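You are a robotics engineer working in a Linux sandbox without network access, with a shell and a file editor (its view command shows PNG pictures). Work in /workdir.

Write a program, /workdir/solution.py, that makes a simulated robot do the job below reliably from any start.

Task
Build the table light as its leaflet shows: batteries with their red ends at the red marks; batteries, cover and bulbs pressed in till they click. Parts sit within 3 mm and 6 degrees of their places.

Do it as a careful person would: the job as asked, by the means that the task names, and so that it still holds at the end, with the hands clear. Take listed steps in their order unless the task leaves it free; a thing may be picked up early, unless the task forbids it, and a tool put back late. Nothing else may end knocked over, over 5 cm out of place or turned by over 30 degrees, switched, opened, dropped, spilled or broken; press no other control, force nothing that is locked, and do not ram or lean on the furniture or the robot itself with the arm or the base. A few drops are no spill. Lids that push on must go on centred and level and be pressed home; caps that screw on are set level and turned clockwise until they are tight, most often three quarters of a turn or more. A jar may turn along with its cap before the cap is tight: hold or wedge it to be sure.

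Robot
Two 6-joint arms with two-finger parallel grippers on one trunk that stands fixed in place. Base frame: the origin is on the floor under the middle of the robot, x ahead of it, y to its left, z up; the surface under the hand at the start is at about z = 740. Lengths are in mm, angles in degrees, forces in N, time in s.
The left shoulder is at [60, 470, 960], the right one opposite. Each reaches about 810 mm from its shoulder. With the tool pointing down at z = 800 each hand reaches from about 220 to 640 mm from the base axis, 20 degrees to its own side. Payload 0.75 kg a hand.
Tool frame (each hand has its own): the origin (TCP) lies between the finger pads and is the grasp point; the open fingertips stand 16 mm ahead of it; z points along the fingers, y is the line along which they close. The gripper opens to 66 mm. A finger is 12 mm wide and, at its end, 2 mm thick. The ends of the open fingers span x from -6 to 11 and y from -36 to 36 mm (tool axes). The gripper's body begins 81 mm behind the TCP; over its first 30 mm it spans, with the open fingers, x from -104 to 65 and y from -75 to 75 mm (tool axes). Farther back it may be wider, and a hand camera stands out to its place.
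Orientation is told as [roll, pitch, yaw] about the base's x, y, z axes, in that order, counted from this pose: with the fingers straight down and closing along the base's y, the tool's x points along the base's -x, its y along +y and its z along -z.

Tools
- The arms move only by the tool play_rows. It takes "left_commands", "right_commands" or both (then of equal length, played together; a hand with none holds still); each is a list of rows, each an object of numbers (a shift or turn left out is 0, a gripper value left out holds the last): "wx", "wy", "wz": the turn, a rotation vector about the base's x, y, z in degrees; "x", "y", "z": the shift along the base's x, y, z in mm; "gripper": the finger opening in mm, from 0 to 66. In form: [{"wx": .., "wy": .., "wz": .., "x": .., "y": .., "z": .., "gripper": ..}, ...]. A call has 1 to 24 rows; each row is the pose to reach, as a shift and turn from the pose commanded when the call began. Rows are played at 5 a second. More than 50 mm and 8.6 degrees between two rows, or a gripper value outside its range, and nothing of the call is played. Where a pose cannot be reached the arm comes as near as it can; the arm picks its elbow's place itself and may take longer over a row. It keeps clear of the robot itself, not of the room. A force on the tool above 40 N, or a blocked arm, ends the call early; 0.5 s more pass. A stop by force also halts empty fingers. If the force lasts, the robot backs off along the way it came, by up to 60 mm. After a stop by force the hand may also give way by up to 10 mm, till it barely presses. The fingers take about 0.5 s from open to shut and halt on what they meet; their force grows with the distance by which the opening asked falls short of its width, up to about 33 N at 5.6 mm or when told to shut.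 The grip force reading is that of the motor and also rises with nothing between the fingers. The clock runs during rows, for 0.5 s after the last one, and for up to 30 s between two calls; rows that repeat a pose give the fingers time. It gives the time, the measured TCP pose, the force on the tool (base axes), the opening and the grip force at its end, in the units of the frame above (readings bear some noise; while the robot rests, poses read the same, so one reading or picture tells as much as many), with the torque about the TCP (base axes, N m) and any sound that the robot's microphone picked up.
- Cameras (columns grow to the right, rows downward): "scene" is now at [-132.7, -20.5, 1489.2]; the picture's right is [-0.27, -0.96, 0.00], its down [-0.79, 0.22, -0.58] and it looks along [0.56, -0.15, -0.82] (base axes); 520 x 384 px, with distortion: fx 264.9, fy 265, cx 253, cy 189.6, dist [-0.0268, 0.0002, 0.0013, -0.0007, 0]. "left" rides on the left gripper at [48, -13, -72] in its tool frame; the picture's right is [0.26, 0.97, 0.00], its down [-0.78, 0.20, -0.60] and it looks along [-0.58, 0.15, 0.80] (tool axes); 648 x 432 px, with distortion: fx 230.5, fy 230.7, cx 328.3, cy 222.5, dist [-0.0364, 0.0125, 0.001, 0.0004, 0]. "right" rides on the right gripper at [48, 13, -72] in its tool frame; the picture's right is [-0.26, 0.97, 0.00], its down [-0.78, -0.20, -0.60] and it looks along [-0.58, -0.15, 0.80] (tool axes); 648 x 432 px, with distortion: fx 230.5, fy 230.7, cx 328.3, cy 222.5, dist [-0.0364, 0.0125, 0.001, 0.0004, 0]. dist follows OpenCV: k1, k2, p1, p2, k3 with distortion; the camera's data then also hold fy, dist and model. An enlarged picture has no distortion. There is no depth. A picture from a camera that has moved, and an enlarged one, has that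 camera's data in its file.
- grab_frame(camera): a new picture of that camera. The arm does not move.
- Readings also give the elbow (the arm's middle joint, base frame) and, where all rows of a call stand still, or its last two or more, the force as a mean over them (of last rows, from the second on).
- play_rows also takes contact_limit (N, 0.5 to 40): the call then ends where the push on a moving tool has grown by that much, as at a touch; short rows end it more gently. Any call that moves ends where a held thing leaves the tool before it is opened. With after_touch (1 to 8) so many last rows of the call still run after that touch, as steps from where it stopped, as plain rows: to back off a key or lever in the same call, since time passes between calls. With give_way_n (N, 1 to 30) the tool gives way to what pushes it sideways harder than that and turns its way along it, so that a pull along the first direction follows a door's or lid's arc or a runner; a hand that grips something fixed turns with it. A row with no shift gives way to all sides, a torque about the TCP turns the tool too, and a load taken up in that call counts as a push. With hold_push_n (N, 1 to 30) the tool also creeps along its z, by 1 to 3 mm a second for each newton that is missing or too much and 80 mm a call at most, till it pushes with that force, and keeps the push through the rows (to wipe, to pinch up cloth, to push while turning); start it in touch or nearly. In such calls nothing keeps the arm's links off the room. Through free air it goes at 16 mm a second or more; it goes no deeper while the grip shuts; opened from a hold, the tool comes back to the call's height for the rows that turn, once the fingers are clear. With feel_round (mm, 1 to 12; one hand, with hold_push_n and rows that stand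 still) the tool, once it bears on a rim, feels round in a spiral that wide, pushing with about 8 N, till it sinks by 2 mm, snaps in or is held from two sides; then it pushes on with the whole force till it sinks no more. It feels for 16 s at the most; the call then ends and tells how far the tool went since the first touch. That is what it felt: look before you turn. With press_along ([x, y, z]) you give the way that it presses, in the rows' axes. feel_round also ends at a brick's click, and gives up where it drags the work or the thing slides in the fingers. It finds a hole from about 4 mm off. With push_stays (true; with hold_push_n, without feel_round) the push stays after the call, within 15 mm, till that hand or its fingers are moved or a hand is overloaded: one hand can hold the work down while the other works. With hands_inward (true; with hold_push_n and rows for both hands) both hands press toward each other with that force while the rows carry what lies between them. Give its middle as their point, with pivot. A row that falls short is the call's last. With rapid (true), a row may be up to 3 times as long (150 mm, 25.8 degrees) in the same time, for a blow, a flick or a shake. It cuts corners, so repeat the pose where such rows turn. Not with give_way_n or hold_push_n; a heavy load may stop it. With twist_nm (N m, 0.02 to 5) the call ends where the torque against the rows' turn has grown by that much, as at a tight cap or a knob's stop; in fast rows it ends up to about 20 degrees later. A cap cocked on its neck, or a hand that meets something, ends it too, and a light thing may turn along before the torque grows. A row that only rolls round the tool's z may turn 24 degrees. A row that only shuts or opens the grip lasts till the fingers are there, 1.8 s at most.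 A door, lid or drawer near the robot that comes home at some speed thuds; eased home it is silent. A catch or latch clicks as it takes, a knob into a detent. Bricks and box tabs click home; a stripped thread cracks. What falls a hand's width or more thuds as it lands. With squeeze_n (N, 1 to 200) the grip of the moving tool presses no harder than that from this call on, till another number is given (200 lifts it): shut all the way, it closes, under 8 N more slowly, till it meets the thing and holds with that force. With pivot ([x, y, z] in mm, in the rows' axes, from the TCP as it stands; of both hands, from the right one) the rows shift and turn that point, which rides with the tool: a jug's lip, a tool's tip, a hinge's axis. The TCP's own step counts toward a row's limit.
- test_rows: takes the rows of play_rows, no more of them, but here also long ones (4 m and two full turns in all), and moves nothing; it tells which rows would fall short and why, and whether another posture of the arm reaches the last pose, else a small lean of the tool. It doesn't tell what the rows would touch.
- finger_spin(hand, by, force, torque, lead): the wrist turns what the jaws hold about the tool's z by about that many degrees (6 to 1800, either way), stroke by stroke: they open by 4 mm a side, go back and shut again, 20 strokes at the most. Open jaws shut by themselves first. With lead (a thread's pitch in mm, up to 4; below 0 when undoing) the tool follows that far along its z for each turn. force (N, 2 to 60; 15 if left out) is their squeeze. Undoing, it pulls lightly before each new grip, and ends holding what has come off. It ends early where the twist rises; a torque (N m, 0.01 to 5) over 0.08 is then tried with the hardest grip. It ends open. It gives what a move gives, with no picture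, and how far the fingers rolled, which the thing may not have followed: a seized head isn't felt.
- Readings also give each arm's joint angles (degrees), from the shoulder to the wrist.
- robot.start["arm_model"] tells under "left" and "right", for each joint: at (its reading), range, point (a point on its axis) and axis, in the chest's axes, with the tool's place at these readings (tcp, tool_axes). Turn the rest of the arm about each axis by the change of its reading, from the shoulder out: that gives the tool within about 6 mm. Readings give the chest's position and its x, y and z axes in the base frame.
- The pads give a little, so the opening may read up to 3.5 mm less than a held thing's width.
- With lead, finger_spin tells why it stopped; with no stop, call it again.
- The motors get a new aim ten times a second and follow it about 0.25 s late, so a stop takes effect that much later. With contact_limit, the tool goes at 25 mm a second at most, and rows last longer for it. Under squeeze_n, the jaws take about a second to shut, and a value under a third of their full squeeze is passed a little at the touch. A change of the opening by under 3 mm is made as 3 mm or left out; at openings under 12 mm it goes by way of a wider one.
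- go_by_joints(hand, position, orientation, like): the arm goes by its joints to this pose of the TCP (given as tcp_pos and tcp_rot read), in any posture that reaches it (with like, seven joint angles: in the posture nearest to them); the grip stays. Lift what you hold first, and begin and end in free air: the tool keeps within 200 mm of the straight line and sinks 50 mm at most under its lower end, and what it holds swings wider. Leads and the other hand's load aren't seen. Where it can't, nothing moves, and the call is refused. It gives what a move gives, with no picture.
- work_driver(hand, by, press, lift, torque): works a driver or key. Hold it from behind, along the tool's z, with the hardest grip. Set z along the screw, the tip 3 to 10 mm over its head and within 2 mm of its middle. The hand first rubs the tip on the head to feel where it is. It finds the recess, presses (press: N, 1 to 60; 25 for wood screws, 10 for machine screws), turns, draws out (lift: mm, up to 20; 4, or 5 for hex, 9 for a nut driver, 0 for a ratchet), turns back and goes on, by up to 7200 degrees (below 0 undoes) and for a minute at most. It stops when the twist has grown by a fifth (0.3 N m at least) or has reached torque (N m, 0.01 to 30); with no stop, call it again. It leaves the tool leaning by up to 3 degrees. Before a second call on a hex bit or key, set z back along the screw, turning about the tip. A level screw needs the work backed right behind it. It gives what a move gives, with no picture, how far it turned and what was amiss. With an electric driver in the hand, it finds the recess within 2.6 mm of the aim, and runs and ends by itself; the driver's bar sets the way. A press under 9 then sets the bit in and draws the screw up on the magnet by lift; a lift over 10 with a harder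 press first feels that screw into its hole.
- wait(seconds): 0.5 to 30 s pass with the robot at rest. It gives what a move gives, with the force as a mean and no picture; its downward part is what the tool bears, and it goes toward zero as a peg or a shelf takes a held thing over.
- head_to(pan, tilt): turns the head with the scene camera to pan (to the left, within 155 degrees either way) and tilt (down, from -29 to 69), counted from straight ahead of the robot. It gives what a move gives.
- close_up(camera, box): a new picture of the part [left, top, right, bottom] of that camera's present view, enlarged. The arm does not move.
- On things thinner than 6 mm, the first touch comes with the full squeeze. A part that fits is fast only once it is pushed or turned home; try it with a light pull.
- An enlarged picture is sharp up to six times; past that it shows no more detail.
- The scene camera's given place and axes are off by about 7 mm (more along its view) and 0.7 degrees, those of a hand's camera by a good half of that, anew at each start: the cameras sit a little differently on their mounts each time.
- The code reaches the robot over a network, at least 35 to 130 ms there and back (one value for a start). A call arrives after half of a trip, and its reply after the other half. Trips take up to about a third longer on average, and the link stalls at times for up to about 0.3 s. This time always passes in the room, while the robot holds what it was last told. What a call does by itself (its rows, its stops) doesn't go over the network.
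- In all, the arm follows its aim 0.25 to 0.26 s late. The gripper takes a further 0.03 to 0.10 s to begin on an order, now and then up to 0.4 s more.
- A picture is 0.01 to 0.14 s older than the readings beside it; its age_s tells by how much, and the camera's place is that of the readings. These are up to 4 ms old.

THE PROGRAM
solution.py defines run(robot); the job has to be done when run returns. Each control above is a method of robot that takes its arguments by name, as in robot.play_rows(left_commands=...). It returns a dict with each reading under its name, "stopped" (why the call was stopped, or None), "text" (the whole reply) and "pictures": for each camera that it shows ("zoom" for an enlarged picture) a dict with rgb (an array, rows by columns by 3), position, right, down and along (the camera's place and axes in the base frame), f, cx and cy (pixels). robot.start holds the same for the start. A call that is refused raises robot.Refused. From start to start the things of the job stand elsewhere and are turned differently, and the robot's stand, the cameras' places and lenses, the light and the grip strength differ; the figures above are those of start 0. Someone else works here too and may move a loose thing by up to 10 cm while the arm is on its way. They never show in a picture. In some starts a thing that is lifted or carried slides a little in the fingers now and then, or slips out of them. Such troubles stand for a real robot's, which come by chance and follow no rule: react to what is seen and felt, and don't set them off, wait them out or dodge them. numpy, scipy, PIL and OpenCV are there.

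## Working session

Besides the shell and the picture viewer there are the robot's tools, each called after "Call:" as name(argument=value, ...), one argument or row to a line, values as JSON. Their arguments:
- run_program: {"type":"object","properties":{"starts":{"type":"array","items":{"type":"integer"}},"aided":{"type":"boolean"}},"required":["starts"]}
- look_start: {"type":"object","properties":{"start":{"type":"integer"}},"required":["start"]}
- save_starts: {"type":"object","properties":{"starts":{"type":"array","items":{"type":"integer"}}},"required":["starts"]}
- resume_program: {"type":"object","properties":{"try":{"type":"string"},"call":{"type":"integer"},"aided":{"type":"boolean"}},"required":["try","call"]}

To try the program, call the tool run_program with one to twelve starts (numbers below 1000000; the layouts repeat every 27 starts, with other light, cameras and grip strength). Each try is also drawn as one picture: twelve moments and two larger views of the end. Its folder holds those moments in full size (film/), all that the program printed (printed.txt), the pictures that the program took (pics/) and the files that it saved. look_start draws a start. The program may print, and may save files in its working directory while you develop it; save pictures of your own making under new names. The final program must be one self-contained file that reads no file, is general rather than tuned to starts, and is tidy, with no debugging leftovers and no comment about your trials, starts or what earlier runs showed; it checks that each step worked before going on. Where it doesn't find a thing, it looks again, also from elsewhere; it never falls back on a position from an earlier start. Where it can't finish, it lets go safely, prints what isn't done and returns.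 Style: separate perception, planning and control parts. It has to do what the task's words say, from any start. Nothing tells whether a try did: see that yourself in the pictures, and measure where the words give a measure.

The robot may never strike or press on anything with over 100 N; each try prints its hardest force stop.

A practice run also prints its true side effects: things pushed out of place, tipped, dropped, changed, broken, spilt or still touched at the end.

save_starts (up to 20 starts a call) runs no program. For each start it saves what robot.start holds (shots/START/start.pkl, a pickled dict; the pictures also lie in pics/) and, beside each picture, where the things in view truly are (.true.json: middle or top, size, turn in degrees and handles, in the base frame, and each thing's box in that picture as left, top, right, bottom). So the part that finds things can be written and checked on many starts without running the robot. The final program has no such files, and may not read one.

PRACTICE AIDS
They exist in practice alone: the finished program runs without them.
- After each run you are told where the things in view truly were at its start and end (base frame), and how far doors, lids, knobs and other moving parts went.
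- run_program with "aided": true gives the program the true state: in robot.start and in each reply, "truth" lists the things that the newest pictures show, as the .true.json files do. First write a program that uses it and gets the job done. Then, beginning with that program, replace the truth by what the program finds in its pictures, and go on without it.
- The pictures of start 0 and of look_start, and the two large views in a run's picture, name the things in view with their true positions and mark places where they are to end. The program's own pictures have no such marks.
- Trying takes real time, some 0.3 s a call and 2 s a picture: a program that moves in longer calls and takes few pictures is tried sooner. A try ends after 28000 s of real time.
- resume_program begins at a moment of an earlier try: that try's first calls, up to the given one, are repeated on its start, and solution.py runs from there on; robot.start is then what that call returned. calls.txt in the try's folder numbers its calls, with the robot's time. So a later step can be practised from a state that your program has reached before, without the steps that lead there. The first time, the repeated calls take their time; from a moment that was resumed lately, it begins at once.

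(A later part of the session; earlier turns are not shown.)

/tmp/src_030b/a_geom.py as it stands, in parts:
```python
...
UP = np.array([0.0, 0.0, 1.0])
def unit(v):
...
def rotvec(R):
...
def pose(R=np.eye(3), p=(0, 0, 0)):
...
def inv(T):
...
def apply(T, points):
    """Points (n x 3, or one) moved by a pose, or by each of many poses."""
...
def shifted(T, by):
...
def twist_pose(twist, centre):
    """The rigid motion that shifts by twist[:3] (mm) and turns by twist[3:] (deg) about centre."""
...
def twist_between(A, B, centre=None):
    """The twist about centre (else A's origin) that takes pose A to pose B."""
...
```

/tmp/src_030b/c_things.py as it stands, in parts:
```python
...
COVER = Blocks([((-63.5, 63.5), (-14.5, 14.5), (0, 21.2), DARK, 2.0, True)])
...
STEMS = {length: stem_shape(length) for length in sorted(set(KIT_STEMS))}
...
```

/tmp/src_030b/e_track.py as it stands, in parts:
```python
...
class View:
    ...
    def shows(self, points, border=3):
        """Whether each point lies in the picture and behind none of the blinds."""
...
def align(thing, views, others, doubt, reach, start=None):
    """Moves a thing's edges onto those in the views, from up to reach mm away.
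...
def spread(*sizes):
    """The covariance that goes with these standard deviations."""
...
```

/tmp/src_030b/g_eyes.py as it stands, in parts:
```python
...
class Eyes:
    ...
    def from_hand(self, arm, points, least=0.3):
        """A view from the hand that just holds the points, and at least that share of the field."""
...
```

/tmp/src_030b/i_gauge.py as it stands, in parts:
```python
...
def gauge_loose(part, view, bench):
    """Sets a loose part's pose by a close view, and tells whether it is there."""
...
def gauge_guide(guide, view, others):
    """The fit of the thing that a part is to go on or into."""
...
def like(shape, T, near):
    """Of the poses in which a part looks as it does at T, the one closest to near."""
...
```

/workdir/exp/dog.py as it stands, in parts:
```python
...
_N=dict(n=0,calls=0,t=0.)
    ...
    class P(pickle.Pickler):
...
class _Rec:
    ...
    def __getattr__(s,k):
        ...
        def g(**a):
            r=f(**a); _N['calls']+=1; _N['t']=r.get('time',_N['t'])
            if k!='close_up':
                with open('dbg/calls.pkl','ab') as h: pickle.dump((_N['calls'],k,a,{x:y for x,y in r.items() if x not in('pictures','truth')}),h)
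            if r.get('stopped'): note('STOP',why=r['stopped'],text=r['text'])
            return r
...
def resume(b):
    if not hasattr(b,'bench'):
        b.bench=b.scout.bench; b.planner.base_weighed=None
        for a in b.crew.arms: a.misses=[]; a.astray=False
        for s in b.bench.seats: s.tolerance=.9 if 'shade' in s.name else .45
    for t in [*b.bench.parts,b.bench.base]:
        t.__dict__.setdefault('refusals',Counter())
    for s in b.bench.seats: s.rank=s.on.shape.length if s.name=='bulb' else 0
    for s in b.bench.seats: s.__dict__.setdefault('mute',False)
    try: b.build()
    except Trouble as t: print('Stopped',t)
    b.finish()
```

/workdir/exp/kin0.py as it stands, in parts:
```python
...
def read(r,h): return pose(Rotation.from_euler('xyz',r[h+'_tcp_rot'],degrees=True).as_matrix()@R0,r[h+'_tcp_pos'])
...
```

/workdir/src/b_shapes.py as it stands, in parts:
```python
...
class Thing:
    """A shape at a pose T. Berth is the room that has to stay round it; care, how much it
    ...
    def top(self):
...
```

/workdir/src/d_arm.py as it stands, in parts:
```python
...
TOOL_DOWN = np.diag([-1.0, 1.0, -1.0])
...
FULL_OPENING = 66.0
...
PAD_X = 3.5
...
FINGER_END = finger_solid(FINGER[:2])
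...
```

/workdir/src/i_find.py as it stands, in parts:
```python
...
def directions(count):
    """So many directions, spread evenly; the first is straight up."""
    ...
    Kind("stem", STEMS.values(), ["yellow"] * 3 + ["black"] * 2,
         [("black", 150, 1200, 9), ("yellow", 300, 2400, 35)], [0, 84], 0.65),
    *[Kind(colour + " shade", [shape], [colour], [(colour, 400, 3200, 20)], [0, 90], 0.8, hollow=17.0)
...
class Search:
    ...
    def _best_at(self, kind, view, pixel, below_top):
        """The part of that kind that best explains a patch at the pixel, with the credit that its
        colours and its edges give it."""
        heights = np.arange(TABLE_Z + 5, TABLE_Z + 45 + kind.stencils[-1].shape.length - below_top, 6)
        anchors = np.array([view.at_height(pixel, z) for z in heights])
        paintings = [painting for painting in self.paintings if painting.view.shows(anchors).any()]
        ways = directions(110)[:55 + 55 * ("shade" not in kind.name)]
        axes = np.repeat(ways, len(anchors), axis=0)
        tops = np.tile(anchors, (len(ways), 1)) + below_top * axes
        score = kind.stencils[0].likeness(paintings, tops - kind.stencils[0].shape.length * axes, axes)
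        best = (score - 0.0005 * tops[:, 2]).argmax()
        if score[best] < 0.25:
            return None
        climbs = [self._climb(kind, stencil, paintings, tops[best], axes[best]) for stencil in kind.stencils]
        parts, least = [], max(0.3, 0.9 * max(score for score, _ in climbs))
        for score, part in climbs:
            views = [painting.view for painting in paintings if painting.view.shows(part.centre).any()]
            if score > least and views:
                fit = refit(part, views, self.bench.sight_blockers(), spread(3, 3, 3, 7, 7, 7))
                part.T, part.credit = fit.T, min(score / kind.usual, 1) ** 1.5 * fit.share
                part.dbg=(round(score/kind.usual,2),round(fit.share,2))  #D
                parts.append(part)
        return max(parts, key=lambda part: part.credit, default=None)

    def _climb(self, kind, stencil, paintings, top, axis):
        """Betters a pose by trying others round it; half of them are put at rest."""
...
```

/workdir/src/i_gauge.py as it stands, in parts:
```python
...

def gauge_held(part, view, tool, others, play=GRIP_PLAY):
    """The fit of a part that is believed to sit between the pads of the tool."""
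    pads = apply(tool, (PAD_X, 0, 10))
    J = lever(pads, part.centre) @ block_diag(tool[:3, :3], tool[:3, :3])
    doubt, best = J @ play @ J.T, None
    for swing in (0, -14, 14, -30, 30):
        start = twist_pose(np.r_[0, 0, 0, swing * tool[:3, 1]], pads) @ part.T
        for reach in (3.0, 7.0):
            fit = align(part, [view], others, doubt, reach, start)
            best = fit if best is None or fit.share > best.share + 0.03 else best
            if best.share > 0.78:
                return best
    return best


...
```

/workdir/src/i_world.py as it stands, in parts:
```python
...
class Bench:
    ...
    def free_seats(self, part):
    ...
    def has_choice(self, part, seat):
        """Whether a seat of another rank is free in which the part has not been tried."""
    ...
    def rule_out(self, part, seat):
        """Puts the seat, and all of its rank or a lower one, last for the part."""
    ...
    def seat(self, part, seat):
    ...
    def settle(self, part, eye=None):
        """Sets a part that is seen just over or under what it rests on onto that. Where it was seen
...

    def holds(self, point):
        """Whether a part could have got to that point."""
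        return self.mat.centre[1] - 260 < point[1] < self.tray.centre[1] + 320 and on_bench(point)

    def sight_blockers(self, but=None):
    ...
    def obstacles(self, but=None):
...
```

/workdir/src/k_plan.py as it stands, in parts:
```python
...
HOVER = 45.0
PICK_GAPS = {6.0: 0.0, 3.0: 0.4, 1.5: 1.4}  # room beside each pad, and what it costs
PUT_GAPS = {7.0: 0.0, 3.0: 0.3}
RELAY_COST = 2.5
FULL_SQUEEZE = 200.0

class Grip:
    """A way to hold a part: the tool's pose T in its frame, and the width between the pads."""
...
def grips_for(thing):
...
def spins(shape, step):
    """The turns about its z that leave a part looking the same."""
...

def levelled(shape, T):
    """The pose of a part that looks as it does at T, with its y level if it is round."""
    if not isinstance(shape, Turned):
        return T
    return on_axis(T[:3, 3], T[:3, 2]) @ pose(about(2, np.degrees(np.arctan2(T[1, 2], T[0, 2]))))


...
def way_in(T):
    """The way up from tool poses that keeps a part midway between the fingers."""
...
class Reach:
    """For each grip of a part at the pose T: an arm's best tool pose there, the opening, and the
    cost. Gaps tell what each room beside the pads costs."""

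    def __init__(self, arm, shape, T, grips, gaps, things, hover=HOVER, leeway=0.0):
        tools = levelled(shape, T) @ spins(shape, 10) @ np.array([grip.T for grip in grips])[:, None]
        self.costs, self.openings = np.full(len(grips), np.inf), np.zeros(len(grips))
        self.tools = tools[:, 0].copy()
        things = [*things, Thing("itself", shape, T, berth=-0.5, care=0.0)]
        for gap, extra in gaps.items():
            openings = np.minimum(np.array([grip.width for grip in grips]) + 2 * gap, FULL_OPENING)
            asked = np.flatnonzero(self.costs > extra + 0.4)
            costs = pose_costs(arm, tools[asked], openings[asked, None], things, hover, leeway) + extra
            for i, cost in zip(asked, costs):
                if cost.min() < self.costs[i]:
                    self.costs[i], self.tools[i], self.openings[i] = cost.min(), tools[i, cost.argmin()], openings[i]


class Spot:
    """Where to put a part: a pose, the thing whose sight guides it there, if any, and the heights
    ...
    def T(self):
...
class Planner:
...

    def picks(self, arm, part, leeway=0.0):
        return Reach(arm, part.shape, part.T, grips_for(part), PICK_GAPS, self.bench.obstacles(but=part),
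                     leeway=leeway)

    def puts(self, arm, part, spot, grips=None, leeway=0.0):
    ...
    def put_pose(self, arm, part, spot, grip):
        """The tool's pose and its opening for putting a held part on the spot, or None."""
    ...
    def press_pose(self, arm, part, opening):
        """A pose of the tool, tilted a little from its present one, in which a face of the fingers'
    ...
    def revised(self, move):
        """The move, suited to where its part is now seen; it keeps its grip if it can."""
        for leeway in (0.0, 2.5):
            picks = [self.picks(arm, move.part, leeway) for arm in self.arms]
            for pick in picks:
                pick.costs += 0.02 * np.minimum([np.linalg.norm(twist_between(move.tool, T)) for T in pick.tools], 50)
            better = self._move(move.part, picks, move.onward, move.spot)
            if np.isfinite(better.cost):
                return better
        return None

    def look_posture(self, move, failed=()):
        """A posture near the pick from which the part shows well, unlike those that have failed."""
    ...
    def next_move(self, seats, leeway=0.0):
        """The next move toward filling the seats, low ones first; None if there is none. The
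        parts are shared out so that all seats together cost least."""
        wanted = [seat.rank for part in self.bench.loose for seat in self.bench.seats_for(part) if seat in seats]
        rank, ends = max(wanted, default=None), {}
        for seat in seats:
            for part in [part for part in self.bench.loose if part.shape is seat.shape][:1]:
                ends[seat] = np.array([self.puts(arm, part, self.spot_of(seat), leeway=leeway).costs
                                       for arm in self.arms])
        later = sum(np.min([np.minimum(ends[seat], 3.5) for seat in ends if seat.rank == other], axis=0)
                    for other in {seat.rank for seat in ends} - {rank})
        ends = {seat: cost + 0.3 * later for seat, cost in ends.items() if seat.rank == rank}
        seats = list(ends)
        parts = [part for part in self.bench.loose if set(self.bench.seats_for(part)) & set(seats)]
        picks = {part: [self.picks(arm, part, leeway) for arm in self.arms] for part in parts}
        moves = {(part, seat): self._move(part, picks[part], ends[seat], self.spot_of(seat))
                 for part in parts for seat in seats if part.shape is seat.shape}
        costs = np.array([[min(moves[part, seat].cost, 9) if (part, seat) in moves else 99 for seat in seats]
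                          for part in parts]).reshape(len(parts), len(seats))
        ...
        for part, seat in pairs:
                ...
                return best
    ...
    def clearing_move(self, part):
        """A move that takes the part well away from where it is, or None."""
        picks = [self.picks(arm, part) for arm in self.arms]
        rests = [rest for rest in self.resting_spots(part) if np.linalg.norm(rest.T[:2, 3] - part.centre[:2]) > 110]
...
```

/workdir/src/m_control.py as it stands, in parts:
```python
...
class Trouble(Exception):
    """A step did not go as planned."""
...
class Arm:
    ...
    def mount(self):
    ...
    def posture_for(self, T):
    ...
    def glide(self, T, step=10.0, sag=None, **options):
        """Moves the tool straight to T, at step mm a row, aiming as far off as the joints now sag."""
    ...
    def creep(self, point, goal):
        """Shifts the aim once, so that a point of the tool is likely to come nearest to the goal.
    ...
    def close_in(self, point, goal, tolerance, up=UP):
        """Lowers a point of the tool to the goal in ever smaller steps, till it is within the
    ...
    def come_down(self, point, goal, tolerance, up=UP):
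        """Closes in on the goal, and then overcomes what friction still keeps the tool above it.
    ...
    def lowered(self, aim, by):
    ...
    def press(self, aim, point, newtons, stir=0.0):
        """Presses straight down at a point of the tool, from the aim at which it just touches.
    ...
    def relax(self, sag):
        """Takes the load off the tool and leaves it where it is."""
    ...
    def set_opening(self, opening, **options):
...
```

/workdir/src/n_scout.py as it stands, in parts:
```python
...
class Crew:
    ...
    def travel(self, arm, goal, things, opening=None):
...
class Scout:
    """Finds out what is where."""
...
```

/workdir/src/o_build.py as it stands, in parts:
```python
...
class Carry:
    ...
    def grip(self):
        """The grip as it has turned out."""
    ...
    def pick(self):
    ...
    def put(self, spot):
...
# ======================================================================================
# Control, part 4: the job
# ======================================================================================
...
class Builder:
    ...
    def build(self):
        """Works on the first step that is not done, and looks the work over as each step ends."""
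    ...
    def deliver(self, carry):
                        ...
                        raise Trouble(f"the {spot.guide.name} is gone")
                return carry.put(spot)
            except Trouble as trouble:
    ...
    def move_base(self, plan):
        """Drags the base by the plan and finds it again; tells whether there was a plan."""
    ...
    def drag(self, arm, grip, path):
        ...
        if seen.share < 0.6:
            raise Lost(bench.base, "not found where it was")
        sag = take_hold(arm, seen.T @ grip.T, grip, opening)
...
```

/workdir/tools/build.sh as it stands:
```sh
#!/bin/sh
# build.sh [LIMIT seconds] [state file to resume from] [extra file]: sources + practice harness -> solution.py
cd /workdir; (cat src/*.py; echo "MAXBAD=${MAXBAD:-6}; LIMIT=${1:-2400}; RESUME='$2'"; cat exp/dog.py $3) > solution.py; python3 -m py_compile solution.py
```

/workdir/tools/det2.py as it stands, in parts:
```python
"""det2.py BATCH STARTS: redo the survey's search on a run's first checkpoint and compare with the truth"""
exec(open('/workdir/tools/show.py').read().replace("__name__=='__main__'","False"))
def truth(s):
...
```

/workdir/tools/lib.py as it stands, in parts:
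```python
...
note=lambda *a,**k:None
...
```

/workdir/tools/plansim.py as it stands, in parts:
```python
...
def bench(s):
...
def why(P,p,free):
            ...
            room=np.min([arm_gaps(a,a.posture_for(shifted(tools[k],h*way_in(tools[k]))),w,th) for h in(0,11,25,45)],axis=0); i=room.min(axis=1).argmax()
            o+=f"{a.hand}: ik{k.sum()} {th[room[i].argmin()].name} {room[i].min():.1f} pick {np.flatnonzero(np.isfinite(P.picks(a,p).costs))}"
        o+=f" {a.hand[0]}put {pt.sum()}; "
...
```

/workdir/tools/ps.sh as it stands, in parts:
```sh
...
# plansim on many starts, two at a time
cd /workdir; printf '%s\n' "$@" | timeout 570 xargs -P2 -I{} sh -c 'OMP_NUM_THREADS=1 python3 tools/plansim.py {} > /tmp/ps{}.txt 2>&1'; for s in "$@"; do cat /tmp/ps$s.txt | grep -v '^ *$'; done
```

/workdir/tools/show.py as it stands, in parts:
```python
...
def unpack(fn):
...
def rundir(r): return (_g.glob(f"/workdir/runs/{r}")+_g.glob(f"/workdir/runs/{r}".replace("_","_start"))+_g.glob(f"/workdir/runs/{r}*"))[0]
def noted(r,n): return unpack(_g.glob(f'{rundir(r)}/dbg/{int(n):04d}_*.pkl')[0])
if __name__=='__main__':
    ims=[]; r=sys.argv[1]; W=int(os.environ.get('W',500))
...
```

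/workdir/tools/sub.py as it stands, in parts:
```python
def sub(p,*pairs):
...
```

```bash
cd /workdir && cat > /tmp/ed3.py <<'EOF'
exec(open('/workdir/tools/sub.py').read())
sub('src/i_find.py',
('[0, 84], 0.65)','[0, 72, 79], 0.65)'),
('''        parts, least = [], max(0.3, 0.9 * max(score for score, _ in climbs))
        for score, part in climbs:
            views = [painting.view for painting in paintings if painting.view.shows(part.centre).any()]
            if score > least and views:
''','''        favour = {part: 1.0 if self.bench.needs(part.shape) else 0.8 for _, part in climbs}
        parts, least = [], 0.9 * max(score * favour[part] for score, part in climbs)
        for score, part in climbs:
            views = [painting.view for painting in paintings if painting.view.shows(part.centre).any()]
            if score > 0.3 and score * favour[part] > least and views:
'''),
('''        return max(parts, key=lambda part: part.credit, default=None)

    def _climb''','''        return max(parts, key=lambda part: part.credit * favour[part], default=None)

    def _climb'''))
sub('src/i_world.py',
('''    def holds(self, point):''','''    def needs(self, shape):
        """Whether more seats wait for parts of the shape than such parts are known."""
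        return (sum(seat.part is None and seat.shape is shape for seat in self.seats)
                > sum(part.shape is shape for part in self.loose))

    def holds(self, point):'''))
sub('src/i_gauge.py',
('''def gauge_held(''','''def likelier_stem(stem, view, bench):
    """A stem of another length that fits the view clearly better than this lying one, or None."""
    def merit(rival):
        fit = align(rival, [view], bench.sight_blockers(but=stem), spread(1, 1, 1, 2, 2, 2), 1.5)
        return fit.count * (2 * fit.share - 1) + 15 * (rival.shape is stem.shape)

    best = max((Thing("stem", shape, stem.T @ pose(p=(stem.shape.length - length) * UP))
                for length, shape in STEMS.items()), key=merit)
    return None if best.shape is stem.shape else best


def gauge_held('''))
sub('src/k_plan.py',
('''RELAY_COST = 2.5
''','''# A cover that lies too far off is gripped askew: by these leans and turns, with this room beside the pads.
SKEWS, SKEW_GAPS = [(6, 8), (12, 16), (18, 16), (24, 20)], {6.0: 1.0, 12.0: 1.2}
RELAY_COST = 2.5
'''),
('''def levelled(shape, T):''','''def skewed(lean, turn):
    """The poses, in a cover's frame, that are off by these angles and still let a grip square it."""
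    skews = [twist_pose(np.array([0, 0, lean / 6, side * lean, 0, way * turn]), 13 * UP)
             for side in (-1, 1) for way in (-1, 0, 1)]
    return (np.array(skews)[:, None] @ spins(COVER, 180)).reshape(-1, 4, 4)


def levelled(shape, T):'''),
('''    cost. Gaps tell what each room beside the pads costs."""

    def __init__(self, arm, shape, T, grips, gaps, things, hover=HOVER, leeway=0.0):
        tools = levelled(shape, T) @ spins(shape, 10) @ np.array([grip.T for grip in grips])[:, None]
''','''    cost. Gaps tell what each room beside the pads costs; turns, how a grip may be turned on the part."""

    def __init__(self, arm, shape, T, grips, gaps, things, hover=HOVER, leeway=0.0, turns=None):
        turns = spins(shape, 10) if turns is None else turns
        tools = levelled(shape, T) @ turns @ np.array([grip.T for grip in grips])[:, None]
'''),
('''    def picks(self, arm, part, leeway=0.0):
        return Reach(arm, part.shape, part.T, grips_for(part), PICK_GAPS, self.bench.obstacles(but=part),
                     leeway=leeway)
''','''    def picks(self, part, leeway=0.0):
        """Each arm's reach for a part where it lies."""
        ways = [(PICK_GAPS, None)]
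        if leeway and part.name == "cover":
            ways += [(SKEW_GAPS, skewed(*skew)) for skew in SKEWS]
        for gaps_beside, turns in ways:
            picks = [Reach(arm, part.shape, part.T, grips_for(part), gaps_beside, self.bench.obstacles(but=part),
                           HOVER, leeway, turns) for arm in self.arms]
            if any(np.isfinite(pick.costs).any() for pick in picks):
                break
        return picks
'''),
('''picks = [self.picks(arm, move.part, leeway) for arm in self.arms]''','''picks = self.picks(move.part, leeway)'''),
('''{part: [self.picks(arm, part, leeway) for arm in self.arms] for part in parts}''','''{part: self.picks(part, leeway) for part in parts}'''),
('''picks = [self.picks(arm, part) for arm in self.arms]''','''picks = self.picks(part)'''))
sub('tools/plansim.py',('P.picks(a,p).costs','P.picks(p)[P.arms.index(a)].costs'))
sub('exp/dog.py',("if x not in('pictures','truth')","if x!='pictures'"),
("""            if k!='close_up':
                with open('dbg/calls.pkl','ab') as h: pickle.dump((_N['calls'],k,a,{x:y for x,y in r.items() if x!='pictures'}),h)
""","""            with open('dbg/calls.pkl','ab') as h: pickle.dump((_N['calls'],k,a,{x:y for x,y in r.items() if x!='pictures'}),h)
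"""),
("    try: b.build()","    b.scout.marks=[]\n    try: b.build()"))
EOF
python3 /tmp/ed3.py; sed -n 1,30p src/o_build.py; cat src/j_room.py
```

```text
# ======================================================================================
# Control, part 3: picking parts up and putting them in place
# ======================================================================================

PADS = np.array([PAD_X, 0.0, 10.0])
HOME = 2.1  # how far over its place a part may be seen when it is down
ENTERING_PUSHES = ((3.0, 0.0), (7.0, 0.0), (5.0, 3.0))  # newtons, and mm of stirring
SEATING_PUSHES = (3.0, 8.0, 15.0)
CLICK_PUSHES = (0.2, 0.45, 0.66)  # as shares of the fingers' squeeze: beyond that a part slides
TOP_PUSHES = (8.0, 20.0, 29.0)
TOP_OPENINGS = {"battery": 6.0, "cover": 12.0, "bulb": 6.0}
BOTTOM = 1.0  # a part that gets lower over its place than this has sunk past its click
# Where a part is aimed in each attempt, in mm along the camera's sight and across it.
AIMS = [(0, 0), (0, 0), (1.3, 0), (-1.3, 0), (0, 1.3), (0, -1.3)]


class Lost(Trouble):
    """A thing is not where it should be."""

    def __init__(self, thing, why):
        super().__init__(f"{thing.name}: {why}")
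        self.thing = thing


class Blocked(Trouble):
    """A hand cannot get to a part."""




# ======================================================================================
# Planning, part 1: the room, and ways through it
# ======================================================================================

FAR = 40.0
HAND_PAD = 6.0
WRIST_RADIUS = 36.0
TRANSIT_ROOM = 18.0


def block(name, xs, ys, zs, T=np.eye(4), berth=0.0, care=1.0):
    return Thing(name, Blocks([], plain=[(xs, ys, zs)]), T, berth, care)


TABLE = block("table", (-200, 1200), (-1200, 1200), (TABLE_Z - 100, TABLE_Z), berth=-1.5, care=0.3)
ARM_MOUNTS = [((0, front), (y - half, y + half), (858, top))
              for y in (-470, 470) for front, half, top in ((142, 72, 925), (110, 55, 990))]
TRUNK = Thing("trunk", Blocks([], plain=[((-300, 181), (-620, 620), (700, 858)), *ARM_MOUNTS]), np.eye(4), 1.0, 0.3)


def arm_points(arm, postures, opening, load=None):
    """Points over the hand, its wrist and a load (given in the tool frame) for each posture,
    and how far each point is to stay from things."""
    elbow, wrist, _, T = links(arm.hand, postures + arm.offsets)
    skin = gripper_skin(opening)
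    pads = np.r_[np.zeros(2 * len(FINGER_SKIN)), np.full(len(HAND_SKIN), HAND_PAD)]
    if load is not None:
        skin, pads = np.vstack([skin, load]), np.r_[pads, np.zeros(len(load))]
    forearm = wrist[:, None] + np.linspace(0, 0.6, 6)[:, None] * (elbow - wrist)[:, None]
    return np.concatenate([apply(T, skin), forearm], axis=1), np.r_[pads, np.full(6, WRIST_RADIUS)]


def gaps(points, pads, things):
    """For each set of points and each thing, the room between them beyond the thing's berth."""
    room = np.full((len(points), len(things)), FAR)
    lo, hi = points.min(axis=1) - WRIST_RADIUS, points.max(axis=1) + WRIST_RADIUS
    for k, thing in enumerate(things):
        corners = apply(thing.T, thing.corners)
        near_lo, near_hi = corners.min(axis=0) - FAR - thing.berth, corners.max(axis=0) + FAR + thing.berth
        sets = np.flatnonzero(np.all((hi > near_lo) & (lo < near_hi), axis=1))
        if len(sets):
            part = points[sets]
            i, j = np.nonzero(np.all((part > near_lo) & (part < near_hi), axis=2))
            np.minimum.at(room[:, k], sets[i], thing.distance(part[i, j]) - pads[j] - thing.berth)
    return room


def arm_gaps(arm, postures, opening, things, load=None):
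    """The gaps of the hand in each posture. The robot keeps clear of its trunk by its own
    readings, so that gap is also taken as the robot reckons it."""
    room = gaps(*arm_points(arm, postures, opening, load), things)
    if TRUNK in things:
        said = apply(forward(arm.hand, postures), gripper_skin(opening)[..., 2 * len(FINGER_SKIN) - 40:, :])
        k = things.index(TRUNK)
        room[:, k] = np.minimum(room[:, k], gaps(said, np.full(said.shape[1], 3.0), [TRUNK])[:, 0])
    return room


def crowding(room, things):
    """What it costs to come so near to the things; without bound where one would be touched."""
    care = np.array([thing.care for thing in things])
    cost = (care * np.exp(-np.maximum(room, 0) / 5.0)).sum(axis=1)
    return np.where(room.min(axis=1) < 0, np.inf, cost)


def in_steps(hand, postures, mm, degrees):
    """The path through the postures, straight in the joints, cut into steps no longer than given."""
    path = [np.asarray(postures[0], float)]
    for a, b in zip(postures, postures[1:]):
        fine = np.linspace(a, b, 41)
        T = forward(hand, fine)
        shift = np.linalg.norm(np.diff(T[:, :3, 3], axis=0), axis=1) / mm
        trace = np.einsum("nij,nij->n", T[1:, :3, :3], T[:-1, :3, :3])
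        turn = np.degrees(np.arccos(np.clip((trace - 1) / 2, -1, 1))) / degrees
        swing = np.abs(b - a).max() / 40 / (1.5 * degrees)
        done = np.r_[0, np.cumsum(np.maximum(np.maximum(shift, turn), swing) + 1e-9)]
        marks = np.linspace(0, done[-1], int(np.ceil(done[-1])) + 1)[1:]
        path += [a + (b - a) * share for share in np.interp(marks, done, np.linspace(0, 1, 41))]


def raised(arm, q, height):
    """The posture with the tool so much higher, drawn in if the arm is too short for that."""
    T = arm.tool_at(q)
    inward = unit((SHOULDER[arm.hand] - T[:3, 3]) * [1, 1, 0])
    for share in (0.0, 0.25, 0.5, -0.3):
        higher = arm.posture_for(shifted(T, height * (UP + share * inward)))
        if joint_room(higher) > -3 and np.abs(higher - q).max() < 20 + 0.25 * height:
            return higher
    return q - [0, height / 9, 0, 0, 0, 0]


def route(arm, goal, things, opening, load=None):
    """Postures that lead from the arm's to the goal, and the least room along them."""
    def room_along(postures):
        path = in_steps(arm.hand, postures, 12, 4)
        return arm_gaps(arm, path, opening, things, load).min(axis=1), path

    start, best = arm.q, (-np.inf, None)
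    ends = arm_gaps(arm, np.array([start, goal]), opening, things, load).min(axis=1)
    lifts = [(0, 0), (0, 50), (50, 0), (50, 50), (50, 110), (110, 50), (110, 110), (180, 180)]
    ways = [[start, raised(arm, start, a), raised(arm, goal, b), goal] for a, b in lifts]
    ways.append([start, raised(arm, start, 130), READY, raised(arm, goal, 130), goal])
    for way in ways:
        way = [q for i, q in enumerate(way) if i == 0 or np.abs(q - way[i - 1]).max() > 0.05]
        if len(way) < 2:
            return [goal], ends.min()
        room, path = room_along(way)
        gone = np.r_[0, np.cumsum(np.linalg.norm(np.diff(forward(arm.hand, path)[:, :3, 3], axis=0), axis=1))]
        wanted = np.minimum(ends[0] + 0.12 * gone, ends[1] + 0.12 * (gone[-1] - gone)) - 2
        spare = (room - np.minimum(wanted, TRANSIT_ROOM)).min()
        if spare > best[0]:
            best = (spare, way[1:], room.min())
        if spare >= 0:
            break
    return best[1:]


def viewpoints(arm, target, distance, lean):
    """Postures from which the hand's camera sees the target from above, leaning by up to so much."""
    sight = unit([-0.2, -0.05 * SIDE[arm.hand], 1.0])
    R = np.array([rot(tilt * about(2, around)[0]) @ about(2, roll) @ TOOL_DOWN
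                  for tilt in np.linspace(0, lean, 3) for around in range(0, 360, 45 if tilt else 360)
                  for roll in range(0, 360, 24)])
    q = arm.posture_for(pose(R, target - R @ (arm.mount[:3, 3] + distance * sight)))
    return q[joint_room(q) > 6]


def in_sight(arm, postures, points, opening):
    """For each posture, which of the points the hand's camera sees past its fingers."""
    local = apply(inv(arm.tool_at(postures) @ arm.mount), points)
    slopes = local[..., :2] / np.maximum(local[..., 2:], 1.0)
    seen = (np.abs(slopes[..., 0]) < 0.95) & (slopes[..., 1] > -0.93) & (slopes[..., 1] < 0.4)
    for blind in finger_blinds(arm.mount, opening):
        seen[seen] = ~blind.hides(local[seen], np.zeros(3), 0.0)
    return seen
```

```bash
cd /workdir && python3 - <<'EOF'
s=open('src/o_build.py').read()
b=s.index('''

# ======================================================================================
# Control, part 4: the job''')
job=s[b:]
carry='''

# ======================================================================================
# Control, part 3: picking parts up
# ======================================================================================

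PADS = np.array([PAD_X, 0.0, 10.0])


class Lost(Trouble):
    """A thing is not where it should be."""


class Blocked(Trouble):
    """A hand cannot get to a part."""


def centred(hold, nominal):
    """A part's pose in the tool frame once the pads have drawn it to their middle and squared it."""
    error = twist_between(nominal, hold, PADS) * [1, 0, 1, 0.3, 1, 0.3]
    error[[3, 5]] = error[[3, 5]].clip(-1.5, 1.5)
    return twist_pose(error, PADS) @ nominal


def take_hold(arm, tool, grip, opening):
    """Lowers the open hand from above to the tool pose and grips. Gives the joints' sag, and
    leaves the hand open and above again if that fails."""
    up = way_in(tool)
    arm.glide(shifted(tool, 28 * up), opening=opening)
    sag = arm.sag
    blocked = arm.come_down(PADS, apply(tool, PADS), 1.1, up) > 3.5
    if not blocked:
        arm.set_opening(0, squeeze_n=grip.squeeze)
    note('grip', miss=twist_between(tool, arm.tool), width=arm.width, f=arm.force, ff=arm.reply[arm.hand + '_finger_force'])  #D
    if blocked or not grip.width - 5 < arm.width < grip.width + 3:
        arm.set_opening(opening, squeeze_n=FULL_SQUEEZE)
        arm.glide(shifted(tool, HOVER * up), 9, sag)
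        raise Blocked("the fingers met something on the way down") if blocked else Trouble("the grip missed")
    return sag


class Carry:
    """One part in one hand, from its pick to its release."""

    def __init__(self, crew, planner, move):
        self.crew, self.planner, self.bench, self.move = crew, planner, planner.bench, move
        self.part, self.arm = move.part, move.arm
        self.hold, self.origin = None, None  # the part's pose in the tool frame; the spot it was taken from
        self.aimed = move.tool  # the tool's last goal

    @property
    def holding(self):
        return self.arm.load is not None and self.arm.width > self.move.grip.width - 6

    @property
    def grip(self):
        """The grip as it has turned out."""
        return Grip(inv(self.hold), self.move.grip.width, self.move.grip.squeeze, 0.0)

    def view(self, margin, least=0.3, also=()):
        """A view from the hand of the part, with so many mm round it, and of further points."""
        points = self.part.centre + (self.part.reach + margin) * directions(30)
        return self.crew.eyes.from_hand(self.arm, np.vstack([points, *also]), least)

    def inspect(self):
        """Measures the part from close by and suits the move to that; gives by how much higher than
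        on the map the hand sees it."""
        part, bench, failed = self.part, self.bench, []
        for _ in range(4):
            move = self.move
            self.crew.travel(self.arm, self.planner.look_posture(move, failed), bench.obstacles(), FULL_OPENING)
            view = self.view(14)
            T0 = part.T  #D
            if not gauge_loose(part, view, bench):
                if failed:
                    raise Lost(f"{part.name}: not found where it was")
                failed.append(self.arm.q)
                continue
            rival = part.name == "stem" and abs(part.T[2, 2]) < 0.7 and likelier_stem(part, view, bench)
            if rival:
                bench.parts[bench.parts.index(part)] = rival
                raise Blocked("stem: it is of another length")
            over = bench.settle(part, view.eye)
            self.move = self.planner.revised(move)
            if self.move is None:
                raise Blocked(f"{part.name}: out of reach where it is")
            note('inspect', d=twist_between(T0, part.T, part.centre), over=over, grip=rotvec(TOOL_DOWN @ self.move.grip.T[:3, :3]), w=self.move.grip.width, open=self.move.opening, cost=self.move.cost)  #D
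            self.arm = self.move.arm
            if self.arm is move.arm and np.linalg.norm(twist_between(move.tool, self.move.tool)[3:]) < 28:
                break
        return over

    def pick(self):
        over = self.inspect()
        arm, part, move = self.arm, self.part, self.move
        self.aimed, self.origin, up = shifted(move.tool, over * UP), Spot(part.T), way_in(move.tool)
        self.crew.travel(arm, arm.posture_for(shifted(self.aimed, HOVER * up)), self.bench.obstacles(), move.opening)
        sag = self.take(shifted(part.T, over * UP), self.aimed, move.opening)
        arm.glide(shifted(arm.tool, HOVER * up), 9, sag)
        self.look()

    def take(self, T, tool, opening):
        """Grips the part, which is at T, with the tool at that pose; gives the joints' sag."""
        arm, part, grip = self.arm, self.part, self.move.grip
        sag = take_hold(arm, tool, grip, opening)
        met = inv(arm.tool) @ T
        self.hold = centred(met, like(part.shape, inv(grip.T), met))
        arm.load = apply(self.hold, part.corners)
        return sag

    def look(self, least=0.3, also=()):
        """Measures how the part sits in the hand, in a view that shows further points too; gives that."""
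        arm, part = self.arm, self.part
        part.T = arm.tool @ self.hold
        if not self.holding:
            raise Lost(f"{part.name}: it slipped out of the fingers")
        view = self.view(6, least, also)
        fit = gauge_held(part, view, arm.tool, self.bench.sight_blockers(but=part))
        note('held', view, [Thing(part.name, part.shape, fit.T)], share=fit.share, n=fit.count, d=twist_between(self.hold, inv(arm.tool) @ fit.T, PADS), w=arm.width)  #D
        if fit.share > 0.45:
            self.hold = inv(arm.tool) @ fit.T
        part.T, arm.load = arm.tool @ self.hold, apply(self.hold, part.corners)
        return view


# ======================================================================================
# Control, part 4: putting parts in place
# ======================================================================================

HOME = 2.1  # how far over its place a part may be seen when it is down
BOTTOM = 1.0  # a part that gets lower than this over its place has sunk past its click
ENTERING_PUSHES = ((3.0, 0.0), (7.0, 0.0), (5.0, 3.0))  # newtons, and mm of stirring
SEATING_PUSHES = (3.0, 8.0, 15.0)
CLICK_PUSHES = (0.2, 0.45, 0.66)  # as shares of the fingers' squeeze: beyond that a part slides
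TOP_PUSHES = (8.0, 20.0, 29.0)
TOP_OPENINGS = {"battery": 6.0, "cover": 12.0, "bulb": 6.0}
# Where a part is aimed in each attempt, in mm along the camera's sight and across it.
AIMS = [(0, 0), (0, 0), (1.3, 0), (-1.3, 0), (0, 1.3), (0, -1.3)]


class Misfit(Trouble):
    """A part does not belong in the seat in which it is tried."""


class Placing:
    """The putting of a held part on a spot."""

    def __init__(self, carry, spot):
        self.carry, self.spot, self.arm, self.part, self.bench = carry, spot, carry.arm, carry.part, carry.bench
        self.target = None  # the spot's pose as the hand's camera shows it
        self.sag = None  # the joints' sag before the part touches anything
        self.release, self.clicks_before = FULL_OPENING, self.arm.clicks

    @property
    def clicked(self):
        return self.spot.clicks and self.arm.clicks > self.clicks_before

    @property
    def lead(self):
        """The point of the part that has to find its way in, in the tool frame."""
        upright = isinstance(self.part.shape, Turned) and abs(self.part.T[2, 2]) > 0.9
        return apply(self.carry.hold, np.zeros(3) if upright else self.part.middle)

    def tool_over(self, height):
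        """The tool's pose when the part is so high over the target."""
        return shifted(self.target, height * UP) @ inv(self.carry.hold)

    def goal(self, height):
        return apply(self.tool_over(height), self.lead)

    @property
    def off(self):
        """How far the lead is from where it is to end."""
        return apply(self.arm.tool, self.lead) - self.goal(0)

    def is_within(self, height):
        """Whether the part is in its guide, and lower over the target than that."""
        return self.off[2] < height and np.hypot(*self.off[:2]) < 8

    def carry_out(self):
        self.bring_over()
        if self.spot.guide:
            self.insert()
        else:
            self.lay_down()

    def look(self, guide_may_hide=False):
        """Measures both the part in the hand and the spot."""
        spot = self.spot
        if spot.guide:
            least = 0.3 if spot.guide.name == "stem" else 0.55
            self.sight(self.carry.look(least, spot.T[:3, 3] + 32 * directions(20)), guide_may_hide)
        else:
            self.carry.look()
            self.target = like(self.part.shape, spot.T, self.part.T)

    def sight(self, view, guide_may_hide):
        """Sets the target by how the view shows the guide; the map of the base follows that."""
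        bench, spot, guide = self.bench, self.spot, self.spot.guide
        seen = gauge_guide(guide, view, bench.sight_blockers(but=guide))
        note('guide', view, [Thing(guide.name, guide.shape, seen.T), self.part], bench.sight_blockers(but=guide), share=seen.share, n=seen.count, d=twist_between(guide.T, seen.T, spot.T[:3, 3]))  #D
        if not (guide_may_hide and seen.count < 55):
            if seen.share < 0.5 or seen.count < 20:
                raise Lost(f"{guide.name}: not found where it was")
            self.target = seen.T @ spot.local
            if guide is bench.base:
                bench.move_base(seen.T)
            elif spot.seat:
                bench.move_base(shifted(bench.base.T, apply(seen.T, guide.middle) - guide.centre))
        self.target = like(self.part.shape, self.target, self.part.T)

    def bring_over(self):
        """Carries the part to above the spot, anew if either turns out to have shifted."""
        arm, part, carry = self.arm, self.part, self.carry
        for _ in range(3):
            plan = carry.planner.put_pose(arm, part, self.spot, carry.grip)
            if plan is None:
                raise Trouble(f"{part.name}: it cannot be put there as it sits in the fingers")
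            carry.aimed, self.release = plan
            above = arm.posture_for(shifted(carry.aimed, self.spot.hover * UP))
            carry.crew.travel(arm, above, self.bench.obstacles(but=part))
            self.look()
            if np.linalg.norm(twist_between(carry.aimed, self.tool_over(0))) < 14:
                return
        raise Trouble(f"{part.name}: it keeps shifting")

    def lay_down(self):
        arm = self.arm
        arm.glide(self.tool_over(12))
        self.sag = arm.sag
        arm.close_in(self.lead, self.goal(0), 3.0)
        arm.press(arm.aim, self.lead, 2.0)
        arm.relax(self.sag)
        self.part.T = arm.tool @ self.carry.hold
        self.bench.settle(self.part)
        self.let_go(self.spot.hover)

    def insert(self):
        """Puts the part into its guide and lets go of it there."""
        part, spot = self.part, self.spot
        for aim in AIMS:
            self.line_up(*aim)
            if self.go_in():
                break
            self.lift_out()
            self.look()
        else:
            raise Trouble(f"{part.name}: it does not go in")
        self.let_go(spot.hover)
        part.T = like(part.shape, spot.T, part.T)
        if not self.clicked:
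            self.confirm()
        if spot.seat:
            self.bench.seat(part, spot.seat)
            spot.seat.mute = spot.clicks and not self.clicked

    def line_up(self, along, across):
        """Turns the part as it has to be on its way down to just over the spot, and moves the target
        aside by so many mm along the camera's sight and across it."""
        arm, part = self.arm, self.part
        arm.glide(self.tool_over(self.spot.clear + 13))
        self.look()
        for height in (9, 6):
            held = arm.tool @ self.carry.hold
            self.target = like(part.shape, self.target, held)
            if np.linalg.norm(twist_between(held, self.target)[3:]) > min(1.5, 55 / part.reach):
                arm.glide(self.tool_over(self.spot.clear + height))
        sight = unit((self.target[:3, 3] - apply(arm.tool, arm.mount[:3, 3])) * [1, 1, 0])
        self.target, self.sag = shifted(self.target, along * sight + across * np.cross(UP, sight)), arm.sag

    def go_in(self):
        """One attempt from just over the guide; tells whether the part is to stay as it ends."""
        arm, part, spot, carry = self.arm, self.part, self.spot, self.carry
        over = arm.close_in(self.lead, self.goal(spot.entry + 2), spot.tolerance)
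        note('lined', miss=twist_between(self.target, arm.tool @ carry.hold), f=arm.force, q=arm.q)  #D
        if over > 8 and spot.seat and any(seat.rank > spot.seat.rank for seat in self.bench.free_seats(part)):
            self.bench.rule_out(part, spot.seat)
            self.lift_out()
            raise Misfit(f"{part.name}: it does not come down here, so it is tried elsewhere")
        hold, lowest = carry.hold, self.push_in()
        arm.relax(self.sag)
        if self.clicked:
            return True
        slid = max(-self.off[2], 0.0)
        carry.hold = inv(arm.tool) @ shifted(arm.tool @ hold, slid * UP)
        self.look(guide_may_hide=True)
        note('seated', off=twist_between(self.target, part.T), home=self.is_within(HOME), f=arm.force, slid=slid, lowest=lowest)  #D
        if not spot.clicks:
            return self.is_within(HOME)
        bottomed = lowest < BOTTOM and slid < 2 and self.is_within(BOTTOM)
        if not (bottomed and self.bench.has_choice(part, spot.seat)):
            if not self.is_within(spot.entry - 3):
                return False
            pressed = self.push_on_top()
            if self.clicked:
                return True
            carry.take(part.T, part.T @ inv(hold), self.release)
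            self.look(guide_may_hide=True)
            note('retaken', off=twist_between(self.target, part.T), pressed=pressed)  #D
            if not (pressed and self.is_within(2 * HOME)):
                return False
        if part.refusals[spot.seat.rank] >= MOST_REFUSALS:
            return True
        part.refusals[spot.seat.rank] += 1
        self.lift_out()
        raise Misfit(f"{part.name}: no click here, so it is tried elsewhere")

    def push_in(self):
        """Sets the part on its guide with a light push and, if it enters, presses it home: till it
        is down or, if it is to click, till it clicks or slides in the fingers. Gives how low over
        the target it got before the last and hardest push."""
        arm, spot = self.arm, self.spot
        arm.creep(self.lead, self.goal(spot.entry - 2))
        touch = arm.aim
        for newtons, stir in ENTERING_PUSHES:
            arm.press(touch, self.lead, newtons, stir)
            note('enter', N=newtons, miss=twist_between(self.target, arm.tool @ self.carry.hold), f=arm.force, click=int(self.clicked))  #D
            if self.off[2] < spot.entry - 3 or self.clicked:
                break
        else:
            return self.off[2]
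        touch, heights = arm.lowered(touch, spot.entry - 2 - 2 * spot.clicks), [self.off[2]]
        with suppress(Trouble):
            for newtons in arm.squeeze * np.array(CLICK_PUSHES) if spot.clicks else SEATING_PUSHES:
                if self.clicked:
                    break
                arm.press(touch, self.lead, newtons)
                note('press', N=newtons, miss=twist_between(self.target, arm.tool @ self.carry.hold), f=arm.force, click=int(self.clicked), w=arm.width)  #D
                heights.append(self.off[2])
                if heights[-1] < (-1.0 if spot.clicks else 1.3):
                    break
        return min(heights[:3])

    def push_on_top(self):
        """Lets go of the part and presses on its top till it clicks, as the pads' friction alone
        may be too weak for that. Tells whether the fingers stayed on it."""
        arm, part, opening = self.arm, self.part, TOP_OPENINGS[self.part.name]
        centre = part.centre  #D
        self.let_go(part.top[2] + 10 - apply(arm.tool, FINGER_END.corners)[:, 2].min())
        gauge_loose(part, self.carry.view(14), self.bench)
        tool, point = self.carry.planner.press_pose(arm, part, opening)
        note('topfrom', d=part.centre - centre, point=point, turn=twist_between(arm.tool, tool)[3:], z=tool[:3, 2])  #D
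        arm.glide(shifted(tool, 10 * UP), opening=opening)
        goal, stays = apply(tool, point), True
        arm.come_down(point, goal, 0.8)
        touch, height = arm.aim, arm.tool[2, 3]
        with suppress(Trouble):
            for newtons in TOP_PUSHES:
                if stays and not self.clicked:
                    arm.press(arm.lowered(touch, height - arm.tool[2, 3]), point, newtons)
                    off = apply(arm.tool, point) - goal
                    stays = off[2] > -9 and np.hypot(*off[:2]) < 6
                    note('top', N=newtons, off=off, f=arm.force, click=int(self.clicked), w=arm.width)  #D
        arm.relax(self.sag)
        arm.glide(shifted(arm.tool, 8 * UP), 8, self.sag)
        return stays

    def lift_out(self):
        self.arm.glide(shifted(self.arm.tool, (self.spot.hover - self.off[2]) * UP), 7, self.sag)

    def let_go(self, height):
        arm = self.arm
        arm.set_opening(self.release, squeeze_n=FULL_SQUEEZE)
        arm.load = None
        arm.glide(shifted(arm.tool, height * way_in(arm.tool)), 8, self.sag)

    def confirm(self):
        """Looks whether the part has stayed where it was put."""
        part, view = self.part, self.carry.view(25, 0.5)
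        self.sight(view, guide_may_hide=True)
        if not gauge_loose(part, view, self.bench):
            raise Lost(f"{part.name}: it did not stay where it was put")
        off = twist_between(like(part.shape, self.target, part.T), part.T)
        note('stayed', off=off)  #D
        if np.linalg.norm(off[:3]) > 5.5 or np.linalg.norm(off[3:]) > 7:
            raise Trouble(f"{part.name}: it sits askew")
        part.T = like(part.shape, self.spot.T, part.T)
'''
job=job.replace('Control, part 4: the job','Control, part 5: the job').replace('return carry.put(spot)','return Placing(carry, spot).carry_out()').replace('raise Lost(bench.base, "not found where it was")','raise Lost("base: not found where it was")')
open('src/o_carry.py','w').write(carry); open('src/p_build.py','w').write(job)
import os; os.remove('src/o_build.py')
EOF
cat src/p_build.py | sed -n 1,125p; cat tools/lib.py; python3 -c "import pyflakes" 2>&1
```

```text
# ======================================================================================
# Control, part 5: the job
# ======================================================================================

MOST_FUTILE_MOVES = 14  # in a row, without one more seat filled


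class Builder:
    """Works through the leaflet's steps."""

    def __init__(self, robot):
        self.crew = Crew(robot)
        self.scout = Scout(self.crew)
        self.steps, self.planner, self.bench = [], None, None

    def prepare(self):
        self.steps = self.scout.survey()
        self.bench = self.scout.bench
        self.planner = Planner(self.crew.arms, self.bench)

    def build(self):
        """Works on the first step that is not done, and looks the work over as each step ends."""
        least, futile, upset = len(self.bench.seats), 0, False
        while futile < MOST_FUTILE_MOVES:
            seats = next(filter(None, ([seat for seat in step if seat.part is None] for step in self.steps)), None)
            if seats is None:
                return
            checkpoint(self)  #D
            try:
                if upset:
                    self.start_afresh()
                self.work_on(seats)
                if all(seat.part for seat in seats):
                    self.scout.look_over()
                upset = False
            except Trouble as trouble:
                print(trouble)
                note('TROUBLE', why='UPSET ' + str(trouble))  #D
                futile, upset = futile + 3, True
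            left = sum(seat.part is None for seat in self.bench.seats)
            least, futile = min(least, left), (futile + 1) * (left >= least)
        raise Trouble("too many attempts")

    def start_afresh(self):
        """Empties the hands and maps the bench anew."""
        for arm in self.crew.arms:
            self.crew.retire(arm, self.bench)
        self.scout.take_stock()

    def work_on(self, seats):
        """Makes one move toward filling the seats, or recovers from its failure."""
        carry = Carry(self.crew, self.planner, self.choose(seats))
        move = carry.move  #D
        note('MOVE', part=move.part.name, at=move.part.centre.round(), arm=move.arm.hand, cost=move.cost, to=move.spot.T[:3, 3].round(), seat=bool(move.spot.seat))  #D
        try:
            carry.pick()
        except Trouble as trouble:
            if not carry.holding:
                return self.recover(carry, trouble)
        self.deliver(carry)
        self.crew.back_off(carry.arm)

    def choose(self, seats):
        """The next move; where there is none, the bench is looked over and rearranged for one."""
        planner = self.planner
        self.place_base()
        for looks_left in (2, 1, 0):
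            move = planner.next_move(seats) or planner.next_move(seats, leeway=2.5)
            if not move and self.move_base(planner.best_drag(1.0, urgent=seats)):
                move = planner.next_move(seats)
            move = move or next(filter(None, map(planner.clearing_move, planner.in_the_way(seats))), None)
            if move:
                return move
            if looks_left:
                self.scout.take_stock()
                self.place_base()
        raise Trouble(f"no way is found to bring a {seats[0].name} to its place")

    def deliver(self, carry):
        """Puts a held part where it is to go, or else where it can wait."""
        spot, searches, shifted_base = carry.move.spot, 2, False
        for _ in range(10):
            try:
                if shifted_base:
                    self.scout.look_over()
                    if spot.guide not in self.bench.sight_blockers():
                        raise Trouble(f"the {spot.guide.name} is gone")
                return Placing(carry, spot).carry_out()
            except Trouble as trouble:
                if not carry.holding:
                    return self.recover(carry, trouble)
                print(trouble)
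                note('TROUBLE', why=str(trouble))  #D
                self.crew.back_off(carry.arm)
                if not isinstance(trouble, Misfit):
                    carry.arm.misses.append(carry.aimed)
                shifted_base = isinstance(trouble, Lost) and spot.seat is not None and searches > 0
                searches -= shifted_base
                if not shifted_base:
                    held = carry.arm, carry.part, carry.grip
                    spot = (isinstance(trouble, Misfit) and self.planner.seat_for(*held)
                            or self.planner.rest_for(*held, but=spot) or carry.origin)
        raise Trouble(f"{carry.part.name}: it cannot be put down")

    def recover(self, carry, trouble):
        """Frees the empty hand, and finds out what has become of its part."""
        print(trouble)
        note('TROUBLE', why=str(trouble))  #D
        arm = carry.arm
        if arm.load is not None:
            carry.part.T, arm.load = arm.tool @ carry.hold, None
        self.crew.back_off(arm)
        if not isinstance(trouble, Lost):
            arm.misses.append(carry.aimed)
        if isinstance(trouble, Blocked):
            self.scout.look_over()
        else:
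            self.scout.seek(carry.part)

    def place_base(self):
        """Draws the base to where the arms can work on it, unless it has been found fit there."""
        for _ in range(4):
            if self.planner.base_is_settled() or not self.move_base(self.planner.best_drag(4.0)):
import glob as _g,pickle,sys,json,time,os
for _f in sorted(_g.glob('/workdir/src/*.py')): exec(compile(open(_f).read(),_f,'exec'))
note=lambda *a,**k:None
np.set_printoptions(precision=2,suppress=True,linewidth=170)
sys.path.insert(0,'/workdir/tools')
def draw(view,rows_list,scale=1,box=None):
    im=cv2.resize(view.rgb[...,::-1],None,fx=scale,fy=scale,interpolation=cv2.INTER_CUBIC)
    for rows,c in zip(rows_list,[(0,255,0),(255,255,0),(255,0,255),(0,255,255)]*19):
        if len(rows):
            for p in view.project(rows[:,:3]):
                if np.abs(p).max()<1e4: cv2.circle(im,tuple((((p+.5)*scale-.5)*16).astype(int).tolist()),10,c,-1,cv2.LINE_AA,4)
    if box is not None: x0,y0,x1,y1=(np.maximum(np.array(box),0)*scale).astype(int); im=im[y0:y1,x0:x1]
    return im
def sheet(ims,cols,fn='/workdir/v/a.png'):
    H=max(i.shape[0] for i in ims);W=max(i.shape[1] for i in ims)
    ims=[np.pad(i,((0,H-i.shape[0]),(0,W-i.shape[1]),(0,0))) for i in ims]
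    while len(ims)%cols: ims.append(np.zeros_like(ims[0]))
    cv2.imwrite(fn,np.vstack([np.hstack(ims[i:i+cols]) for i in range(0,len(ims),cols)]))
def mkview(p):
    U,_,V=np.linalg.svd(np.c_[p['right'],p['down'],p['along']])
    return View(p['rgb'],p['f'],(p['cx'],p['cy']),pose(U@V,p['position']))
def crop(v,rows,c,mm,px=300):
    z=px/(mm*v.scale(c)); M=np.c_[z*np.eye(2),px/2-z*v.project(c)]; im=cv2.warpAffine(np.clip((v.rgb[...,::-1]/255.)**.7*270,0,255).astype(np.uint8),M,(px,px),flags=cv2.INTER_CUBIC)
    if len(rows):
      for q in v.project(rows[:,:3]): cv2.circle(im,tuple(((M@np.r_[q,1])*16).astype(int).tolist()),14,(0,255,0),-1,cv2.LINE_AA,4)
    return im
Traceback (most recent call last):
  File "<string>", line 1, in <module>
    import pyflakes
ModuleNotFoundError: No module named 'pyflakes'
```

```bash
cd /workdir
cat > /tmp/t.py <<'EOF'
exec(open('/workdir/tools/show.py').read().replace("__name__=='__main__'","False"))
b=unpack(rundir('030_22')+'/dbg/state_171.pkl'); P=b.planner; B=b.bench
seats=b.steps[1]; t0=time.time()
print(P.next_move(seats), time.time()-t0)
m=P.next_move(seats,2.5); print(time.time()-t0, m.cost, m.arm.hand, m.opening, m.spot.seat, twist_between(m.part.T@m.grip.T,m.tool), m.tool, m.part.T)
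m2=P.revised(m); print(m2.cost)
p=m.part
print(P.press_pose(m.arm,p,12))
EOF
python3 /tmp/t.py && MAXBAD=4 tools/build.sh 420 /workdir/runs/030_start22/dbg/state_171.pkl
```

```text
None 0.1132957935333252
0.2517068386077881 1.9004625234406127 right 41.0 <__main__.Seat object at 0x7f8871bcc910> [ -0.9   -9.91   2.42 -24.6   -7.24 162.05] [[  -0.08    0.95    0.29  672.02]
 [   0.98    0.02    0.2  -238.38]
 [   0.19    0.3    -0.93  771.55]
 [   0.      0.      0.      1.  ]] [[  -0.3    -0.95    0.    674.39]
 [   0.95   -0.3     0.   -233.18]
 [  -0.      0.      1.    747.81]
 [   0.      0.      0.      1.  ]]
1.9004625234406134
(array([[   0.56,   -0.81,   -0.19,  675.54],
       [  -0.76,   -0.59,    0.27, -234.88],
       [  -0.34,   -0.01,   -0.94,  787.17],
       [   0.  ,    0.  ,    0.  ,    1.  ]]), array([ 3.5,  0. , 16. ]))
```

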